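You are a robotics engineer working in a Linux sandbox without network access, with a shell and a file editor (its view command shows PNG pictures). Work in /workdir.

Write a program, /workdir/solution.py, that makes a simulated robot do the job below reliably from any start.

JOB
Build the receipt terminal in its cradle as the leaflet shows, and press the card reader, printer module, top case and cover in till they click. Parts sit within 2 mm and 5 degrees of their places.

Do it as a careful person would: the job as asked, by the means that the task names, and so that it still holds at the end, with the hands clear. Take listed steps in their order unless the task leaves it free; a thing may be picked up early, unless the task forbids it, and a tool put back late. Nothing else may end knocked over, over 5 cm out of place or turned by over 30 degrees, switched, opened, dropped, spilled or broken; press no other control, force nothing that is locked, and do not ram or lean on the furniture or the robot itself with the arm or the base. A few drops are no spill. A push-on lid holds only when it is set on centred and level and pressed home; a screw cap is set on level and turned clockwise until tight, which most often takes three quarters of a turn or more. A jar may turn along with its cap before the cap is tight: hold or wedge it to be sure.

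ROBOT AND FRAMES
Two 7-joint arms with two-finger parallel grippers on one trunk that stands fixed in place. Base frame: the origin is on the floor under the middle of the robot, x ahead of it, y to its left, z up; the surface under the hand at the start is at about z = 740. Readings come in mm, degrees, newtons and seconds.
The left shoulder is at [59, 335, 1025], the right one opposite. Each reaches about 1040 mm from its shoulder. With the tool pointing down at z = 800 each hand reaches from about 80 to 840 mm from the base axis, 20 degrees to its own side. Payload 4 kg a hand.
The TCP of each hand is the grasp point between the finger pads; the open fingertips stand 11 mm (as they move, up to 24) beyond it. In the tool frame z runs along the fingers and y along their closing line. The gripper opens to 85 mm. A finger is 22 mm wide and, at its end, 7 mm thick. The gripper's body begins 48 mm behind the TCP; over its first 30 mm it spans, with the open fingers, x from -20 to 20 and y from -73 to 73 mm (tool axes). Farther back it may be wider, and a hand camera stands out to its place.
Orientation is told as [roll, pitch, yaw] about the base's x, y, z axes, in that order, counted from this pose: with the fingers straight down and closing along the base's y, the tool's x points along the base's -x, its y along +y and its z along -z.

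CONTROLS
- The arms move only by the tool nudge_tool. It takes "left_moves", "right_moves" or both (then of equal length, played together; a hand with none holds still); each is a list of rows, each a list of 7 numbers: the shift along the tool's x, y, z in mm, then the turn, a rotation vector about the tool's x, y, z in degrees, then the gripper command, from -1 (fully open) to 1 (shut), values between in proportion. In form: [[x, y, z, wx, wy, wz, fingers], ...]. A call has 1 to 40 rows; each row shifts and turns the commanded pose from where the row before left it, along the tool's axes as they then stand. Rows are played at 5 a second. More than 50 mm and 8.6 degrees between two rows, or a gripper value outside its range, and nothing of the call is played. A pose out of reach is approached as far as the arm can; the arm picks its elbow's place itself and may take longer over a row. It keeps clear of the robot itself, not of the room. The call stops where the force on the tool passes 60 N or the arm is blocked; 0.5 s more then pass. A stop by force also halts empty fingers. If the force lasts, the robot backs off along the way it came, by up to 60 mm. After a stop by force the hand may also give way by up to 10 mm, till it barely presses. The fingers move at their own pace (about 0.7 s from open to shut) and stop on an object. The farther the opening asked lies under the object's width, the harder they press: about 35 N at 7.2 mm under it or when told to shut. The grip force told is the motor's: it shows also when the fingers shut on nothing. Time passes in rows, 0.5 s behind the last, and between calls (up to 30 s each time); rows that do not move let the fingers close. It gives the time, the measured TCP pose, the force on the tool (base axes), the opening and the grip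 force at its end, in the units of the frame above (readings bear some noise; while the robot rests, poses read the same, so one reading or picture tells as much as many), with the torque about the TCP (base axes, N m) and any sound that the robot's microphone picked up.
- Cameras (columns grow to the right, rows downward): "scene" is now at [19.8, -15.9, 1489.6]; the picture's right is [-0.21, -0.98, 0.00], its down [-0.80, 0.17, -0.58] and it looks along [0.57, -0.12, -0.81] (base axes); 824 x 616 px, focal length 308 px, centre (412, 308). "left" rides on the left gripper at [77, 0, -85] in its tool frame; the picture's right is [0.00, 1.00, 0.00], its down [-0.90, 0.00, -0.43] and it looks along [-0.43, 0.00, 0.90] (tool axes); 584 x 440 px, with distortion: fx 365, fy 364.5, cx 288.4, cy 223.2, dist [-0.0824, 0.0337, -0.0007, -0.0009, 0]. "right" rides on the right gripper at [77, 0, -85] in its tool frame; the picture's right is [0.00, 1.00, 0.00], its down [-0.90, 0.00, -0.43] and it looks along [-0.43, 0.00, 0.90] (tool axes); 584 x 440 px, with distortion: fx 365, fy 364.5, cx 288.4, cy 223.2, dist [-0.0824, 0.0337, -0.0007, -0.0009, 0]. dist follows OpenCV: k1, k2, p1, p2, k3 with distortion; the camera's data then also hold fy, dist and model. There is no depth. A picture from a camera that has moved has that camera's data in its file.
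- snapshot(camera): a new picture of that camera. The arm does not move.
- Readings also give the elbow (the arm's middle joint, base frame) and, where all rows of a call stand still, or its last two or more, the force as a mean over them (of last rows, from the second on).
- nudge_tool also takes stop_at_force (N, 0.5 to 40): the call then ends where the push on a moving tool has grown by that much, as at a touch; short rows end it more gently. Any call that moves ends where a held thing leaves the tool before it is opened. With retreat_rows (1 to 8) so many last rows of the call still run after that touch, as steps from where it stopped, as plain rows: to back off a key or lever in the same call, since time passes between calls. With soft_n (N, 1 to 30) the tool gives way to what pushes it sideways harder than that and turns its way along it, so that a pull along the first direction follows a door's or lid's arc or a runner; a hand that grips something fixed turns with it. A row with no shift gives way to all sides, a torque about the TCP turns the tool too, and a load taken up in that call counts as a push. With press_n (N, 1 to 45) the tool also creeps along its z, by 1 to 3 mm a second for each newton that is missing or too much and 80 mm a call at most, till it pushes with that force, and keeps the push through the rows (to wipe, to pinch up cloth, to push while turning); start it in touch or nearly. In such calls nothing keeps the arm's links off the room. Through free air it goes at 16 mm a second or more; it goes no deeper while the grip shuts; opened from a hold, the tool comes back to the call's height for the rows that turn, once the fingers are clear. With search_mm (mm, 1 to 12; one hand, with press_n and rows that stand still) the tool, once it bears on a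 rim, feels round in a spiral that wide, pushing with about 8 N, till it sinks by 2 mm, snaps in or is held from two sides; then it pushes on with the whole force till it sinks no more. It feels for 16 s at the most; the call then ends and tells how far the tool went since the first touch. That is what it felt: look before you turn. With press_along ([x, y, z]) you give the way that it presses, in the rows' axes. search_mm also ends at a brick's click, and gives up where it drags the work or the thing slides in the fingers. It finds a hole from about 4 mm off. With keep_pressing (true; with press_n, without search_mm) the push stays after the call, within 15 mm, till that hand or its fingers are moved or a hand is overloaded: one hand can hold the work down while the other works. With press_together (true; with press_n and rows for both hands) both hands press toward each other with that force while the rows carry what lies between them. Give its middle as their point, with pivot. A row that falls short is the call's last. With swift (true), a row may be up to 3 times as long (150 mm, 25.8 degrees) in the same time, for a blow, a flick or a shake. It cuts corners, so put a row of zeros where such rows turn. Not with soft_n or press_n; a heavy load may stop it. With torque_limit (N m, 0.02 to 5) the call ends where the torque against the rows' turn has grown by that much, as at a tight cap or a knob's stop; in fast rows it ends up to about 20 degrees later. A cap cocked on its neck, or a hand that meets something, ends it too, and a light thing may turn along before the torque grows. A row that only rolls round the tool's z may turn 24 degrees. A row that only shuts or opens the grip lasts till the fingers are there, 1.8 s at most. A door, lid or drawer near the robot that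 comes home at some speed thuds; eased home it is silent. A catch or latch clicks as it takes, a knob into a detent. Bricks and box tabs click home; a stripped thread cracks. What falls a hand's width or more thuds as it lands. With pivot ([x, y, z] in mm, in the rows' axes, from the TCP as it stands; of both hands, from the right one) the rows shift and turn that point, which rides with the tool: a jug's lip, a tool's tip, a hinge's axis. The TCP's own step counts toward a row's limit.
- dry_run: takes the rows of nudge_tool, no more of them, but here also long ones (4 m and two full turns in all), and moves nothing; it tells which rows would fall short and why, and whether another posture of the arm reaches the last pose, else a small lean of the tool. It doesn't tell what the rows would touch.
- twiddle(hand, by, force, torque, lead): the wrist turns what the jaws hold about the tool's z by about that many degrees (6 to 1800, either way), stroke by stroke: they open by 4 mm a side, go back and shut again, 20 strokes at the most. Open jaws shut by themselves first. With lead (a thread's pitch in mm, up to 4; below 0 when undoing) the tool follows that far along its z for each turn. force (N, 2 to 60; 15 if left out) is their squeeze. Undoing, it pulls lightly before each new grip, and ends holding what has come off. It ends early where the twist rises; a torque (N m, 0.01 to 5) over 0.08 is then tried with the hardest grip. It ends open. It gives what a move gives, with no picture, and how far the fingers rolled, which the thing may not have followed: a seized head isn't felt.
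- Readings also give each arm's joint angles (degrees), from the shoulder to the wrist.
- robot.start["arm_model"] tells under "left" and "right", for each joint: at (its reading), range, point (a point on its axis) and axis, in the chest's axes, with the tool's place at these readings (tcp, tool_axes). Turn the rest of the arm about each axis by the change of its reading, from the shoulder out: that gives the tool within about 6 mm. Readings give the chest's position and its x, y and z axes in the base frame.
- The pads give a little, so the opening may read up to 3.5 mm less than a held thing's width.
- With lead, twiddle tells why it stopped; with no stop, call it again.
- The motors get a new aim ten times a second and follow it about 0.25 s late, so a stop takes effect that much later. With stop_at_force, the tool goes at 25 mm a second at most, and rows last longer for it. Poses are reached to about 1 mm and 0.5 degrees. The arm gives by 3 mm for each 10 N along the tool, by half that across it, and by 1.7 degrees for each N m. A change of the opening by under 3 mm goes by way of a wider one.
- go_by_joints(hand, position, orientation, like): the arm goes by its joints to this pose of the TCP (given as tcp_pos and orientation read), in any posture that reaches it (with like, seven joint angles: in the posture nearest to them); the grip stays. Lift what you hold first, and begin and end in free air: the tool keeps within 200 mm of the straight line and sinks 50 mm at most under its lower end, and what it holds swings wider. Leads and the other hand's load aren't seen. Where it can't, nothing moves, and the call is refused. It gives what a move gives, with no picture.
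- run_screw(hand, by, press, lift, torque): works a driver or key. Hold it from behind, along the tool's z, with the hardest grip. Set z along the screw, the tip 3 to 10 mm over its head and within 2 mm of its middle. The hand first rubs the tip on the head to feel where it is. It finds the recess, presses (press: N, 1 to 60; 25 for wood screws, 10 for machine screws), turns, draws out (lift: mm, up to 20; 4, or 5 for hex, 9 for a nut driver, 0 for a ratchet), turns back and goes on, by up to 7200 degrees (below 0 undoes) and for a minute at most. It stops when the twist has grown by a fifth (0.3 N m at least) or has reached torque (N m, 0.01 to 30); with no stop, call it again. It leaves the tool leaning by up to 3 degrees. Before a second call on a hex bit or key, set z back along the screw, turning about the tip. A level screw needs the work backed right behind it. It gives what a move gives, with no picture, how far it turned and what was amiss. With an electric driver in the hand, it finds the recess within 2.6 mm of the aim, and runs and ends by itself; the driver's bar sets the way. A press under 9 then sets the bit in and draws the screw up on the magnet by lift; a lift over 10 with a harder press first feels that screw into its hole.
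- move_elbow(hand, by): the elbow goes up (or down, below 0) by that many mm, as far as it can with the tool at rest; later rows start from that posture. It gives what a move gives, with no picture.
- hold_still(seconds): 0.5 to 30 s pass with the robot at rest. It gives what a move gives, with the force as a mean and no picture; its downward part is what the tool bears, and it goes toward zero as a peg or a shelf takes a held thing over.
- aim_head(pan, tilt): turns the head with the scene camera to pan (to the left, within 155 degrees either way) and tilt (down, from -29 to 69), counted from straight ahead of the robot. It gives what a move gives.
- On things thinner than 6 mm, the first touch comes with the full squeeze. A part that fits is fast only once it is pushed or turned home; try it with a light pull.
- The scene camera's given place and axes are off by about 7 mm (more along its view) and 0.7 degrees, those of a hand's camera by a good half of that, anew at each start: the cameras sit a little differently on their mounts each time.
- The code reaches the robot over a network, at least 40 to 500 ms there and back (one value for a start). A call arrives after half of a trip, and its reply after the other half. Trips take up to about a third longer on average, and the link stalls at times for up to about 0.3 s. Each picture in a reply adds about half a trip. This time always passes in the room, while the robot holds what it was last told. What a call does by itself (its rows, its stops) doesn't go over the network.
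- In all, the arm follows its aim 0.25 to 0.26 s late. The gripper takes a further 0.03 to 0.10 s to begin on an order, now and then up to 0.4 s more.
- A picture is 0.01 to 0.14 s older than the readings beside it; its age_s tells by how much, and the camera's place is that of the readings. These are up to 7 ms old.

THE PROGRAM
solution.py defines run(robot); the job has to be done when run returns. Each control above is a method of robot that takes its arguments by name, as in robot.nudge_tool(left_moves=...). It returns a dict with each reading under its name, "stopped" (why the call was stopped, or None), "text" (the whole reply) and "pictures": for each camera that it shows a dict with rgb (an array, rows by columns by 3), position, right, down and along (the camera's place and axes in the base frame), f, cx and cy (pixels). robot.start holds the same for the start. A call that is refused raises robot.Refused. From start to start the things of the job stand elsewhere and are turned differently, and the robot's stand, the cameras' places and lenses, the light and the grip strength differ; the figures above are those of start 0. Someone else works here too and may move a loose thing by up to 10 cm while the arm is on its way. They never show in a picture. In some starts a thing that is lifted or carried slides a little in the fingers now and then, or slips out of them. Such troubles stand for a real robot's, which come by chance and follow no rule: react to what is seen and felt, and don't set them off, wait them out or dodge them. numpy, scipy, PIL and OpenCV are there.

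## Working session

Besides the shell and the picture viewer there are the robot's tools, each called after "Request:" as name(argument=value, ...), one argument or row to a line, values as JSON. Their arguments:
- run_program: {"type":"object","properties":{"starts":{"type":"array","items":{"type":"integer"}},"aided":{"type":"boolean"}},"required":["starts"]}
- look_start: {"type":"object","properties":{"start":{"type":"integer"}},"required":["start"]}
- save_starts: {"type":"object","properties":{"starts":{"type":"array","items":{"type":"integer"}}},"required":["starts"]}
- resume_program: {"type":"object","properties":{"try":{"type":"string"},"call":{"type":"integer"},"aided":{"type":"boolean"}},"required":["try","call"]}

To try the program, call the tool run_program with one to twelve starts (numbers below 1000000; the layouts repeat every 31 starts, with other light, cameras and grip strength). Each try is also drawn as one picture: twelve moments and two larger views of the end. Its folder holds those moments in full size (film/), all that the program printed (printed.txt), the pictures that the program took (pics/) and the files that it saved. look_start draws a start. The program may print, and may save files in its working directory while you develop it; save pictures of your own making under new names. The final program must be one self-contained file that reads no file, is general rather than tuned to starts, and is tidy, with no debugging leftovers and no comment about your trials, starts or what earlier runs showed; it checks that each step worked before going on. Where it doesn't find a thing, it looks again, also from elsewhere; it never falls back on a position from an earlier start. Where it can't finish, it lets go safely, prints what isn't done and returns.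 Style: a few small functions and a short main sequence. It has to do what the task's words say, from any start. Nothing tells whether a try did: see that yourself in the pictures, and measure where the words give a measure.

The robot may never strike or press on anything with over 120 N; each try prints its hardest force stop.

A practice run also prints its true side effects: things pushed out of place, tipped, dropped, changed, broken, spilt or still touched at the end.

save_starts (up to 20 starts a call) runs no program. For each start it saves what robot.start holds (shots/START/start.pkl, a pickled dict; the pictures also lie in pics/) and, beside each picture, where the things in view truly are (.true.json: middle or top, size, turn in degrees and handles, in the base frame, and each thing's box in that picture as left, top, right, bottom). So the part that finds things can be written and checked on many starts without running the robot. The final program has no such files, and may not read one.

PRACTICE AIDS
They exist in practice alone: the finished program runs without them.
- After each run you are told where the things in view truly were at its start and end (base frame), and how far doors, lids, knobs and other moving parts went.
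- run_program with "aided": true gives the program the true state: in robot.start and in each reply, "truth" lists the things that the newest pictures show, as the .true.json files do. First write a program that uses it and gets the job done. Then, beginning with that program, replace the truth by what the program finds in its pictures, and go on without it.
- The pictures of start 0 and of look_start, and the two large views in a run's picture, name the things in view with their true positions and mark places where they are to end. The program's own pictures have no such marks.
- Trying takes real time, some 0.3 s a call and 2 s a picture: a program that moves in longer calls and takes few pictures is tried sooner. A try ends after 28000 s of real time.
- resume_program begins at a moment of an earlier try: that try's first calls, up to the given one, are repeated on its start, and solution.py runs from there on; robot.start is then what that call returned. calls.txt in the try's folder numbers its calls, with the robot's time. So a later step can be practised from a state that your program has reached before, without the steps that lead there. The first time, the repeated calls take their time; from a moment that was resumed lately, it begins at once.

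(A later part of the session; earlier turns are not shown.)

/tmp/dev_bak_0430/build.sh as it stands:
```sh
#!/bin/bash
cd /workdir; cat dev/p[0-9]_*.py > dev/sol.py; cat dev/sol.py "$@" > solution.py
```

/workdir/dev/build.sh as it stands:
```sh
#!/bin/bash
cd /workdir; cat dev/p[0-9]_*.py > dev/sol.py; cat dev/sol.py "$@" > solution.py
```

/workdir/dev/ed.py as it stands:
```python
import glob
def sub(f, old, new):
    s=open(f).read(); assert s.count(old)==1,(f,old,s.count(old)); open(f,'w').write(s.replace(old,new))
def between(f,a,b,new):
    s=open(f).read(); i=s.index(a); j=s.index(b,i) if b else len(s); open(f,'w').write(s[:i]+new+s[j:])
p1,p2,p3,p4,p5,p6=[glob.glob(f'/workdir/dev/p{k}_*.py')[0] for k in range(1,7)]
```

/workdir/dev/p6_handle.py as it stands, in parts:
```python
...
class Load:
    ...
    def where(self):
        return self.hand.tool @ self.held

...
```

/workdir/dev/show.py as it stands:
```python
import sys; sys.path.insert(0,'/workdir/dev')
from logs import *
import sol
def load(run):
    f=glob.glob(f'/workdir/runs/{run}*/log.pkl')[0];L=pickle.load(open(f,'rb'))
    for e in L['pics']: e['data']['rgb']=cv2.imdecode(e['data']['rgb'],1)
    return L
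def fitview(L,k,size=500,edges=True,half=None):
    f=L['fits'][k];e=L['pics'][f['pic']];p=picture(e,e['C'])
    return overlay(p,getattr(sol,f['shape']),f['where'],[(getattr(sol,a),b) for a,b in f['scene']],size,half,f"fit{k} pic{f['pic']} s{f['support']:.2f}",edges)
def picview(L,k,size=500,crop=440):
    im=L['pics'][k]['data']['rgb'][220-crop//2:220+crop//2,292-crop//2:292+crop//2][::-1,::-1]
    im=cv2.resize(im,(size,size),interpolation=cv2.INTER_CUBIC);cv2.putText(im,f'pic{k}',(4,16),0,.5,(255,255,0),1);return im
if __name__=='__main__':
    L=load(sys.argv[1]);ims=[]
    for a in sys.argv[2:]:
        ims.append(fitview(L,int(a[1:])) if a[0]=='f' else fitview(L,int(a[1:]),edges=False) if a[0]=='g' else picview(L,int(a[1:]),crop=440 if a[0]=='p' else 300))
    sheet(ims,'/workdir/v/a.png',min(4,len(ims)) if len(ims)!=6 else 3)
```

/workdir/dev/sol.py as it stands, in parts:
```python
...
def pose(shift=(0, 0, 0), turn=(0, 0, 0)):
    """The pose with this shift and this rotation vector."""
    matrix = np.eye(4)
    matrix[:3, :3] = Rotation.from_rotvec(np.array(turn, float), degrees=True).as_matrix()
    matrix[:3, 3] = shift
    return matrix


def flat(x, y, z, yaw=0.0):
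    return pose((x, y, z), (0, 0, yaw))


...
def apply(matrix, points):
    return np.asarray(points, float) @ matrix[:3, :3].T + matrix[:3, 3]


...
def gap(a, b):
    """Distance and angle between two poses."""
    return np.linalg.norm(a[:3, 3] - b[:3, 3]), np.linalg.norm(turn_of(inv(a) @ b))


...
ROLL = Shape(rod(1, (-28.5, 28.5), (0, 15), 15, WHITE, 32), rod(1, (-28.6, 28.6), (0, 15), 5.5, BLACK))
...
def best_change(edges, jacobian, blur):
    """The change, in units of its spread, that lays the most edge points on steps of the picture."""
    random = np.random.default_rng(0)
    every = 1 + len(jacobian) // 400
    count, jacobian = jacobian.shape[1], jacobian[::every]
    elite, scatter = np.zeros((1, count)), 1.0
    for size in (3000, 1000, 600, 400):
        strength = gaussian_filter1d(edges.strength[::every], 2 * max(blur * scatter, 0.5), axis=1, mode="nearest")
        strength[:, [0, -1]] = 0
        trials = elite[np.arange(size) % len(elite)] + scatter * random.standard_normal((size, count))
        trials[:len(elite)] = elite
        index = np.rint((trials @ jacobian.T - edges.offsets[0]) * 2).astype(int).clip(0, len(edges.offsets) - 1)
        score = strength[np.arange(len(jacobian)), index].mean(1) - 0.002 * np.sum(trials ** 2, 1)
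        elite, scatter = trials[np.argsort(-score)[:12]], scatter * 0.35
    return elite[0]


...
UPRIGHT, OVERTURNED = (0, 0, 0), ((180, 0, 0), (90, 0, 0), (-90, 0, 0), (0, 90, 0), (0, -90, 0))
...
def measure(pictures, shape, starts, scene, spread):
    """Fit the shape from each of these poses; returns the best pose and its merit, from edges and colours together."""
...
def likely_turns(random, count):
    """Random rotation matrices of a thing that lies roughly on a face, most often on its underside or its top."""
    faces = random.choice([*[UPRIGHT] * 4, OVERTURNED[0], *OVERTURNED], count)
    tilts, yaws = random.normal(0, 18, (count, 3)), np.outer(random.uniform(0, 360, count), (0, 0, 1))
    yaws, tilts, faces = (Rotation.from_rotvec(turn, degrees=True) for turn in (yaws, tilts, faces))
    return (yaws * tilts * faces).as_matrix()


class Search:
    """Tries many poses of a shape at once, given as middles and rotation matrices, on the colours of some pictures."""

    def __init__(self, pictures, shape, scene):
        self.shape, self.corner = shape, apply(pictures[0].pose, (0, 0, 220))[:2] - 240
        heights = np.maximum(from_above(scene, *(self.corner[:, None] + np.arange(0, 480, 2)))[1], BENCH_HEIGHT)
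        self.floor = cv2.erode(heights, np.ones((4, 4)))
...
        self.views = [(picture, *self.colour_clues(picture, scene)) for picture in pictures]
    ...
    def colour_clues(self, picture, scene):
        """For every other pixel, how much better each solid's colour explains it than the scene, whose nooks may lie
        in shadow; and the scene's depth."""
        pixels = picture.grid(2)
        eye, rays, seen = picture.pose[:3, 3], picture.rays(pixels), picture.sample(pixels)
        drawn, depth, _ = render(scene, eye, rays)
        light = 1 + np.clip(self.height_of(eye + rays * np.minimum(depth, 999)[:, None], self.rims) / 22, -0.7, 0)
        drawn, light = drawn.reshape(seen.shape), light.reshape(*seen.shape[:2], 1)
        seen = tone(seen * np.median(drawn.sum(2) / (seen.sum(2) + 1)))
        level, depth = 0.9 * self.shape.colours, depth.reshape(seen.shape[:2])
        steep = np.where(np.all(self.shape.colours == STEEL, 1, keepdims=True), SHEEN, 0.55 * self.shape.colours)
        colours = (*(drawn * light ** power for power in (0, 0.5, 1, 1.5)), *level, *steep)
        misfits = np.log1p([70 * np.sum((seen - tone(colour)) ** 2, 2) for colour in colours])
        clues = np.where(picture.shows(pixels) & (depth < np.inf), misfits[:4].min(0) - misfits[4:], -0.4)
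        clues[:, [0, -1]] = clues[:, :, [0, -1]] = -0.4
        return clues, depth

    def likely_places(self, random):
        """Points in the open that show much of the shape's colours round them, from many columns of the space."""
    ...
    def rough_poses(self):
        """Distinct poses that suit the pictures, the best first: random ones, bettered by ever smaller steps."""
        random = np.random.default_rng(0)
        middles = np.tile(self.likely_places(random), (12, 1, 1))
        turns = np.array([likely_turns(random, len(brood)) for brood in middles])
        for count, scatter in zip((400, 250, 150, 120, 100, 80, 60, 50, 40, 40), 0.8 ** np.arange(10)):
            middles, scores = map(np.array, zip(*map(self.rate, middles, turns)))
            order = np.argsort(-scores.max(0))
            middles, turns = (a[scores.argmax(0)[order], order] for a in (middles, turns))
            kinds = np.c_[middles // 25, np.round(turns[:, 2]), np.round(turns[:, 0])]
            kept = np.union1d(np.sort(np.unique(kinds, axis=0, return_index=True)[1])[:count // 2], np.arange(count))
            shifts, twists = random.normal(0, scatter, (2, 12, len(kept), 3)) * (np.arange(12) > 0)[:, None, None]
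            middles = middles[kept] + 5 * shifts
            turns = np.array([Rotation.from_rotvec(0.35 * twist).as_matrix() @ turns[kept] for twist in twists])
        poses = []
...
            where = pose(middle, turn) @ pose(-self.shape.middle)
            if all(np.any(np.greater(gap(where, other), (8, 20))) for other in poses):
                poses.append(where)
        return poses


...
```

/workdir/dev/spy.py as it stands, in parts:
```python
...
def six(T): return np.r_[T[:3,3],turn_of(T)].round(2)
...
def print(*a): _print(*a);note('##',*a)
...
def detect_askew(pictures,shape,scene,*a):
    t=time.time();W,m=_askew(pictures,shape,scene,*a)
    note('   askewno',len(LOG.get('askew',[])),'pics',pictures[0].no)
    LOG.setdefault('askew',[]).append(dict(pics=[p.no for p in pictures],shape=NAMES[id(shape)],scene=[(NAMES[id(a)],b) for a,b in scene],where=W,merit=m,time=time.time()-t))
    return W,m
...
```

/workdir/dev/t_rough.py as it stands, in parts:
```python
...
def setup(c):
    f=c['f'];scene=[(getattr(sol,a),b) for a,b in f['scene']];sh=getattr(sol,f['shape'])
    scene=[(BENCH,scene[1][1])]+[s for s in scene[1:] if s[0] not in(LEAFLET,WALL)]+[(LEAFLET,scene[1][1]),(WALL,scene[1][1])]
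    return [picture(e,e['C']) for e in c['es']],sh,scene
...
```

```bash
cd /workdir && bash dev/build.sh dev/spy.py; cat > /tmp/e.py <<'P'
import sys; sys.path.insert(0,'/workdir/dev')
from t_rough import *
ims=[]
for c in C:
  if c['name'] in('31.82:3',):
    P,sh,scene=setup(c);S=Search(P,sh,scene);W,m=measure(P,sh,[flat(617,11,752)],scene,(2,2,2,4,4,4));print(six(W),m,len(P))
    sc=lambda W:S.rate(apply(W,sh.middle)[None],W[None,:3,:3])[1][0]
    print(sc(W));pts=S.likely_places(np.random.default_rng(0));print(np.sort(np.linalg.norm(pts-c['t'],axis=1))[[0,10,50]])
    rate=S.rate;log=[]
    def spy(m,t):
        m,s=rate(m,t);log.append((m,s,t));return m,s
    S.rate=spy;R=S.rough_poses()
    for k in range(0,len(log),12):
        m,s,t=(np.array(a) for a in zip(*log[k:k+12]));near=np.linalg.norm(m-c['t'],axis=2)<12;best=s.max(0)
        sn=np.where(near,s,-1e9).max(0);print(k//12,m.shape[1],near.any(0).sum(),np.sort(sn)[::-1][:4].round(),'rank',(best>sn.max()).sum(),'top',best.max().round(),np.median(best).round())
P
python /tmp/e.py
```

```text
[616.73  10.9  753.07   0.2   -0.79   0.22] 0.8404026052716417 4
1995.1676695468545
[ 6.52027621  9.46105196 14.27034122]
0 4200 28 [-703. -728. -807. -896.] rank 315 top 434.0 -1509.0
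1 400 5 [ -557.  -703.  -792. -1316.] rank 301 top 436.0 -379.0
2 250 1 [-4.31e+02 -1.00e+09 -1.00e+09 -1.00e+09] rank 247 top 784.0 -206.0
3 150 0 [-1.e+09 -1.e+09 -1.e+09 -1.e+09] rank 150 top 784.0 -27.0
4 131 0 [-1.e+09 -1.e+09 -1.e+09 -1.e+09] rank 131 top 784.0 72.0
5 116 0 [-1.e+09 -1.e+09 -1.e+09 -1.e+09] rank 116 top 784.0 189.0
6 97 0 [-1.e+09 -1.e+09 -1.e+09 -1.e+09] rank 97 top 784.0 274.0
7 73 0 [-1.e+09 -1.e+09 -1.e+09 -1.e+09] rank 73 top 803.0 465.0
8 64 0 [-1.e+09 -1.e+09 -1.e+09 -1.e+09] rank 64 top 825.0 568.0
9 53 0 [-1.e+09 -1.e+09 -1.e+09 -1.e+09] rank 53 top 927.0 649.0
```

```bash
cd /workdir && PYTHONPATH=dev python - <<'P'
from ed import *
between(p4,'        random = np.random.default_rng(0)\n        middles = np.tile','        poses = []\n','''        random = np.random.default_rng(SEED)
        middles = np.tile(self.likely_places(random), (12, 1, 1))
        turns, groups = np.array([likely_turns(random, len(brood)) for brood in middles]), 70
        for step, (groups_left, members) in enumerate(ROUNDS):
            middles, scores = map(np.array, zip(*map(self.rate, middles, turns)))
            best = scores.max(0).reshape(groups, -1)
            kept = np.argsort(-best)[:, :members] + best.shape[1] * np.arange(groups)[:, None]
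            kept, groups = kept[np.argsort(-best.max(1))[:groups_left]].ravel(), groups_left
            middles, turns = (a[scores.argmax(0)[kept], kept] for a in (middles, turns))
            shifts, twists = random.normal(0, 0.8 ** step, (2, 12, len(kept), 3)) * (np.arange(12) > 0)[:, None, None]
            middles = middles + 5 * shifts
            turns = np.array([Rotation.from_rotvec(0.35 * twist).as_matrix() @ turns for twist in twists])
        order = np.argsort(-scores.max(0)[kept])
        middles, turns = middles[:, order], turns[:, order]
''')
sub(p4,'class Search:','SEED, FLOOR = 0, -9\nROUNDS = ((70, 6), (70, 5), (60, 4), (40, 4), (25, 4), (16, 4), (12, 4), (12, 4), (12, 4), (12, 4))\n\n\nclass Search:')
sub(p4,'misfits[:4].min(0) - misfits[4:], -0.4)','np.maximum(misfits[:4].min(0) - misfits[4:], FLOOR), -0.4)')
P
bash dev/build.sh dev/spy.py; python - <<'P'
import sys; sys.path.insert(0,'/workdir/dev')
from t_rough import *
for c in C:
    P,sh,scene=setup(c)
    if c['name']=='30.80:0': c['W'],c['m']=pose((513.85,-35.8,764.11),(175.71,-36.22,.88)),.52
    if c['name'][:5]=='31.82': c['W'],c['m']=measure(P,sh,[flat(617,11,752)],scene,(2,2,2,4,4,4))
    if 'W' not in c: c['W'],c['m']=detect_askew(P,sh,scene,lambda w:True,c['f'].get('where',flat(400,400,740)));print(c['name'],round(c['m'],2),np.linalg.norm(apply(c['W'],sh.middle)-c['t']).round(1),flush=True)
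pickle.dump(C,open('/workdir/dev/askew_cases.pkl','wb'))
P
cat > dev/t_seeds.py <<'P'
import sys; sys.path.insert(0,'/workdir/dev')
from t_rough import *
def one(c):
    P,sh,scene=setup(c);out=[];W=c['W']
    for floor in eval(sys.argv[1]):
        sol.FLOOR=floor;S=Search(P,sh,scene);o=[]
        for seed in range(int(sys.argv[2])):
            sol.SEED=seed;R=S.rough_poses()
            d=[(np.linalg.norm(apply(r,sh.middle)-apply(W,sh.middle)),min(gap(r,W@pose(turn=f))[1] for f in (UPRIGHT,*180*np.eye(3))) if sh is not ROLL else np.degrees(np.arccos(min(1,abs(r[:3,1]@W[:3,1]))))) for r in R]
            o.append(next((i for i,(a,b) in enumerate(d) if a<8 and b<22),'X'))
        out.append(' '.join(map(str,o)))
    return f"{c['name']} {c['f']['shape'][:4]} "+' | '.join(out)
if __name__=='__main__':
    for t in Pool(2).imap(one,[c for c in C if len(sys.argv)<4 or c['f']['shape'] in sys.argv[3:]]): print(t,flush=True)
P
```

```text
14.11:1 0.7 0.3
15.18:1 0.84 0.8
15.18:3 0.73 0.9
15.18:6 0.74 1.6
15.18:7 0.83 0.6
15.18:8 0.9 0.4
15.18:10 0.92 0.2
15.6:1 0.82 0.8
15.6:2 0.78 1.1
15.6:3 0.75 0.7
15.6:4 0.8 0.1
15.6:5 0.85 0.8
15.6:6 0.82 0.9
15.6:9 0.82 0.4
15.6:11 0.91 0.8
22.69:0 0.75 0.8
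30.75:8 0.73 0.9
```

```bash
cd /workdir && time python dev/t_seeds.py "(-9,-0.8)" 3 READER
```

```text
14.11:0 READ 0 0 0 | 0 0 0
14.6:0 READ 0 0 0 | 0 0 0
15.11:0 READ 0 0 0 | 0 0 0
15.18:0 READ 0 0 0 | 0 0 0
15.6:0 READ 0 0 0 | 0 0 0
15.9:0 READ 0 0 0 | 0 0 0
29.75:0 READ 0 0 0 | 0 5 0
30.76:2 READ 0 0 0 | 0 0 0
30.78:1 READ 10 9 6 | X X 11
30.80:0 READ 0 0 1 | 0 0 1
30.76:1 READ 3 3 4 | 16 6 12
30.78:0 READ 0 0 0 | 13 12 9
30.82:0 READ 0 0 0 | 0 0 0
30.82:1 READ 0 0 0 | 0 0 0
31.82:1 READ 0 0 0 | 0 0 0
31.82:3 READ 0 0 0 | 0 0 0
real	7m15.824s
user	13m5.352s
sys	1m7.562s
```

```bash
cd /workdir; wc -l dev/p*.py; cat dev/p4_find.py
```

```text
  253 dev/p1_geometry.py
  255 dev/p2_vision.py
  167 dev/p3_motion.py
  237 dev/p4_find.py
  351 dev/p5_work.py
  352 dev/p6_handle.py
 1615 total


# ---------------------------------------------------------------- finding

BENCH_HEIGHT = 740
TABLE = [(BENCH, flat(600, 0, BENCH_HEIGHT))]
ON_PLANE, FREE = np.array([1, 1, 0, 0, 0, 1]), np.ones(6)
CELL = 2.5
UPRIGHT, OVERTURNED = (0, 0, 0), ((180, 0, 0), (90, 0, 0), (-90, 0, 0), (0, 90, 0), (0, -90, 0))


def tone(colours):
    """Colours on a scale on which hue counts for more than shade."""
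    logs = np.log(colours.astype(np.float32) + 30)
    return logs - 0.7 * logs.mean(-1, keepdims=True) - 1.4


def likeness(picture, shape, where, scene):
    """How well the picture's colours agree with the shape standing there (1 at best), by how much that is better
    than with the scene alone, and what share of the shape is in view."""
    spans, up = list(np.linspace(shape.low - 7, shape.high + 7, 40).T), np.abs(where[2, :3]).argmax()
    spans[up] = shape.top if tilt_of(where) < 45 else shape.middle[up]
    pixels = picture.project(apply(where, np.stack(np.meshgrid(*spans), -1).reshape(-1, 3)))
    pixels = pixels[picture.shows(pixels[None])[0]]
    if len(pixels) < 300:
        return 0.0, 0.0, 0.0
    (own, depth, _), (rest, behind, _) = (render(things, picture.pose[:3, 3], picture.rays(pixels))
                                          for things in ([(shape, where)], scene))
    tones = map(tone, (picture.sample(pixels[None])[0], np.where((depth < behind)[:, None], own, rest), rest))
    seen, drawn, without = (unit((a - a.mean(0)).ravel()) for a in tones)
    return seen @ drawn, seen @ drawn - max(seen @ without, 0), len(pixels) / 40 ** 2


def mean_likeness(pictures, shape, where, scene):
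    """The same over several pictures, with the share of the one that shows most."""
    alike, gain, shares = np.transpose([likeness(picture, shape, where, scene) for picture in pictures])
    return *np.array([alike, gain]) @ shares / (shares.sum() + 1e-9), shares.max()


def measure(pictures, shape, starts, scene, spread):
    """Fit the shape from each of these poses; returns the best pose and its merit, from edges and colours together."""
    results = []
    for start in starts:
        where, support = fit(pictures, shape, start, scene, spread)
        alike, gain, share = mean_likeness(pictures, shape, where, scene)
        merit = (alike + support) / 2 * np.clip(gain / 0.06, 0, 1) * min(share / 0.7, 1)
        sunk = max(BENCH_HEIGHT - 2 - shape.lowest(where), 0)
        results.append((where, merit - min(tilt_of(where), 30) / 1000 - sunk / 50))
    return best_of(results)


def best_of(results):
    return max(results, key=lambda result: result[1], default=(None, 0.0))


def both_ways(where):
    return [where, where @ flat(0, 0, 0, 180)]


@functools.cache
def top_view(shape, yaw):
    """The shape on the bench from straight above: three planes of contrast, rows along x and columns along y."""
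    where = flat(0, 0, 0, yaw) @ shape.laid(UPRIGHT)
    half = np.abs(apply(where, shape.corners)).max(0) + 7
    x, y = (np.arange(-round(h / CELL), round(h / CELL) + 1) * CELL for h in half[:2])
    view = tone(cv2.GaussianBlur(from_above([(shape, where), (BENCH, np.eye(4))], x, y)[0], (0, 0), 0.6))
    return (view - view.mean((0, 1))).transpose(2, 0, 1)


def match_maps(picture, shape, grid):
    """For each heading, how like the shape's top view the picture is round each point of this level grid."""
    pixels = picture.project(grid)
    view, shown = tone(cv2.GaussianBlur(picture.sample(pixels), (0, 0), 0.6)), picture.shows(pixels)
    view[~shown] = np.median(view[shown], axis=0)
    spectrum, squares, maps = rfft2(view.transpose(2, 0, 1)), np.sum(view ** 2, 2), []
    for yaw in range(0, 360, 12):
        template = top_view(shape, yaw)
        size = np.array(template.shape[1:])
        product = irfft2(np.sum(spectrum * rfft2(template, view.shape[:2]).conj(), 0)) / size.prod()
        means, power = (cv2.blur(a, size[::-1].tolist()) for a in (view, squares))
        drawn = 3 * np.mean(template ** 2)
        seen = np.maximum(power - np.einsum("rck,rck->rc", means, means), 0.2 * drawn)
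        maps.append(np.pad(product[:1 - size[0], :1 - size[1]], np.c_[size // 2, size // 2]) / np.sqrt(drawn * seen))
    return np.array(maps)


def sightings(picture, shape, height):
    """Where the picture looks most like the shape standing level at this height, as (match, pose)."""
    eye, ahead = picture.pose[:3, 3], picture.pose[:3, 2]
    middle = eye + ahead * (height + shape.top - eye[2]) / ahead[2]
    grid = middle + CELL * np.dstack([*np.indices((256, 256)) - 128, np.zeros((256, 256))])
    maps = match_maps(picture, shape, grid)
    best, yaws = maps.max(0), 12 * maps.argmax(0)
    peaks = zip(*np.nonzero((best == cv2.dilate(best, np.ones((11, 11)))) & (best > 0.12)))
    return [(best[peak], flat(*grid[peak][:2], height, yaws[peak]) @ shape.laid(UPRIGHT)) for peak in peaks]


def detect(pictures, shape, heights, scene, allowed=lambda where: True):
    """The shape's most likely level pose in any one of these pictures, among those allowed, and its merit."""
    found = [(match, where, picture) for picture in pictures for height in heights
             for match, where in sightings(picture, shape, height) if allowed(where)]
    results = []
    for _, where, picture in sorted(found, key=lambda sighting: -sighting[0])[:16]:
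        results.append(measure([picture], shape, both_ways(where), scene, (4, 4, 0, 0, 0, 6)))
        if len(results) > 3 and best_of(results)[1] > 0.7:
            break
    return best_of(results)


@functools.cache
def aspects(shape):
    """Lines of sight from all sides; for each, the area that shows and points over it with their solids and normals."""
    radius, result = np.linalg.norm(shape.size) / 2, []
    plane = np.stack(np.meshgrid(*[np.linspace(-radius, radius, 36)] * 2), -1).reshape(-1, 2)
    for *across, sight in Rotation.random(500, 0).as_matrix():
        origins = radius * sight + plane @ across
        depth, solid, normal = shape.cast(shape.middle + origins, np.tile(-sight, (len(origins), 1)))
        hits = np.flatnonzero(depth < np.inf)
        some = np.resize(np.random.default_rng(0).permutation(hits), 120)
        result.append((sight, len(hits), origins[some] - depth[some, None] * sight, solid[some], normal[some]))
    return [np.array(column) for column in zip(*result)]


def cells_at(coordinates, table):
    """The indices of the table's cells, each two units wide, at these coordinates."""
    return tuple(np.moveaxis(np.clip(coordinates / 2 + 0.5, 0, np.array(table.shape) - 1).astype(int), -1, 0))


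def likely_turns(random, count):
    """Random rotation matrices of a thing that lies roughly on a face, most often on its underside or its top."""
    faces = random.choice([*[UPRIGHT] * 4, OVERTURNED[0], *OVERTURNED], count)
    tilts, yaws = random.normal(0, 18, (count, 3)), np.outer(random.uniform(0, 360, count), (0, 0, 1))
    yaws, tilts, faces = (Rotation.from_rotvec(turn, degrees=True) for turn in (yaws, tilts, faces))
    return (yaws * tilts * faces).as_matrix()


SEED, FLOOR = 0, -9
ROUNDS = ((70, 6), (70, 5), (60, 4), (40, 4), (25, 4), (16, 4), (12, 4), (12, 4), (12, 4), (12, 4))


class Search:
    """Tries many poses of a shape at once, given as middles and rotation matrices, on the colours of some pictures."""

    def __init__(self, pictures, shape, scene):
        self.shape, self.corner = shape, apply(pictures[0].pose, (0, 0, 220))[:2] - 240
        heights = np.maximum(from_above(scene, *(self.corner[:, None] + np.arange(0, 480, 2)))[1], BENCH_HEIGHT)
        self.floor = cv2.erode(heights, np.ones((4, 4)))
        self.rims = cv2.GaussianBlur(cv2.dilate(heights, np.ones((5, 5))), (0, 0), 4)
        self.views = [(picture, *self.colour_clues(picture, scene)) for picture in pictures]

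    def height_of(self, points, over):
        return points[..., 2] - over[cells_at(points[..., :2] - self.corner, over)]

    def colour_clues(self, picture, scene):
        """For every other pixel, how much better each solid's colour explains it than the scene, whose nooks may lie
        in shadow; and the scene's depth."""
        pixels = picture.grid(2)
        eye, rays, seen = picture.pose[:3, 3], picture.rays(pixels), picture.sample(pixels)
        drawn, depth, _ = render(scene, eye, rays)
        light = 1 + np.clip(self.height_of(eye + rays * np.minimum(depth, 999)[:, None], self.rims) / 22, -0.7, 0)
        drawn, light = drawn.reshape(seen.shape), light.reshape(*seen.shape[:2], 1)
        seen = tone(seen * np.median(drawn.sum(2) / (seen.sum(2) + 1)))
        level, depth = 0.9 * self.shape.colours, depth.reshape(seen.shape[:2])
        steep = np.where(np.all(self.shape.colours == STEEL, 1, keepdims=True), SHEEN, 0.55 * self.shape.colours)
        colours = (*(drawn * light ** power for power in (0, 0.5, 1, 1.5)), *level, *steep)
        misfits = np.log1p([70 * np.sum((seen - tone(colour)) ** 2, 2) for colour in colours])
        clues = np.where(picture.shows(pixels) & (depth < np.inf), np.maximum(misfits[:4].min(0) - misfits[4:], FLOOR), -0.4)
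        clues[:, [0, -1]] = clues[:, :, [0, -1]] = -0.4
        return clues, depth

    def likely_places(self, random):
        """Points in the open that show much of the shape's colours round them, from many columns of the space."""
        columns = np.indices((16, 16, 1)).reshape(3, -1, 1).transpose(1, 2, 0) * 20 + (*self.corner + 80, BENCH_HEIGHT)
        points, size = columns + random.uniform(0, (20, 20, 85), (256, 800, 3)), int(np.median(self.shape.size) / 2)
        shares = np.bincount(aspects(self.shape)[3].ravel(), minlength=2 * len(self.shape.solids))
        heat = sum(np.log(0.1 + cv2.blur(np.average(np.maximum(clues, 0), 0, np.sqrt(shares)), (size, size)))
                   [cells_at(picture.project(points)[..., ::-1], depth)] for picture, clues, depth in self.views)
        heat[self.height_of(points, self.floor) < 0] = -np.inf
        best = np.argsort(-heat.max(1))[:70]
        return points[best[:, None], np.argsort(-heat[best], 1)[:, :60]].reshape(-1, 3)

    def rate(self, middles, turns):
        """Lift each pose out of the things under it; returns the middles and how well the pictures bear them out.

        A thing is more likely to lie on one of its faces than to lean.
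        """
        outline = self.shape.points[::len(self.shape.points) // 80] - self.shape.middle
        sunk = -self.height_of(outline @ turns.transpose(0, 2, 1) + middles[:, None], self.floor).min(1)
        middles, scores = middles + np.outer(np.maximum(sunk - 1, 0), (0, 0, 1)), 0
        sights, areas, points, solids, normals = aspects(self.shape)
        for picture, clues, depth in self.views:
            eye = picture.pose[:3, 3]
            side = (np.einsum("nij,ni->nj", turns, eye - middles) @ sights.T).argmax(1)
            world = points[side] @ turns.transpose(0, 2, 1) + middles[:, None]
            cells = cells_at(picture.project(world)[..., ::-1], depth)
            in_front = np.linalg.norm(world - eye, axis=2) < depth[cells] + 3
            colour = solids[side] + len(self.shape.solids) * (np.einsum("npk,nk->np", normals[side], turns[:, 2]) < 0.45)
            scores += areas[side] * np.mean(clues[(colour, *cells)] * in_front, 1)
        return middles, scores * np.interp(np.abs(turns[:, 2]).max(1), (0.8, 1), (0.75, 1))

    def rough_poses(self):
        """Distinct poses that suit the pictures, the best first: random ones, bettered by ever smaller steps."""
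        random = np.random.default_rng(SEED)
        middles = np.tile(self.likely_places(random), (12, 1, 1))
        turns, groups = np.array([likely_turns(random, len(brood)) for brood in middles]), 70
        for step, (groups_left, members) in enumerate(ROUNDS):
            middles, scores = map(np.array, zip(*map(self.rate, middles, turns)))
            best = scores.max(0).reshape(groups, -1)
            kept = np.argsort(-best)[:, :members] + best.shape[1] * np.arange(groups)[:, None]
            kept, groups = kept[np.argsort(-best.max(1))[:groups_left]].ravel(), groups_left
            middles, turns = (a[scores.argmax(0)[kept], kept] for a in (middles, turns))
            shifts, twists = random.normal(0, 0.8 ** step, (2, 12, len(kept), 3)) * (np.arange(12) > 0)[:, None, None]
            middles = middles + 5 * shifts
            turns = np.array([Rotation.from_rotvec(0.35 * twist).as_matrix() @ turns for twist in twists])
        order = np.argsort(-scores.max(0)[kept])
        middles, turns = middles[:, order], turns[:, order]
        poses = []
        for middle, turn in zip(middles[0], Rotation.from_matrix(turns[0]).as_rotvec(degrees=True)):
            where = pose(middle, turn) @ pose(-self.shape.middle)
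            if all(np.any(np.greater(gap(where, other), (8, 20))) for other in poses):
                poses.append(where)
        return poses


def detect_askew(pictures, shape, scene, allowed, guess):
    """The pose and merit of a shape that may lie anyhow and on other things, from views of one place from all sides."""
    results, spread, random = [], (3, 3, 3, 7, 7, 7), np.random.default_rng(0)
    for start in [guess, *filter(allowed, Search(pictures, shape, scene).rough_poses())][:24]:
        results.append(measure(pictures, shape, [start], scene, spread))
        if len(results) > 4 and best_of(results)[1] > 0.72:
            break
    for _ in range(2):
        where, merit = best_of(results)
        changes = [np.r_[0, 0, 0, flip] for flip in (UPRIGHT, *180 * np.eye(3))]
        changes += [*random.normal(0, 1.5 * np.array(spread), (6, 6))] * int(merit < 0.72)
        results.append(measure(pictures, shape, [moved(shape, where, change) for change in changes], scene, spread))
    return best_of(results)
```

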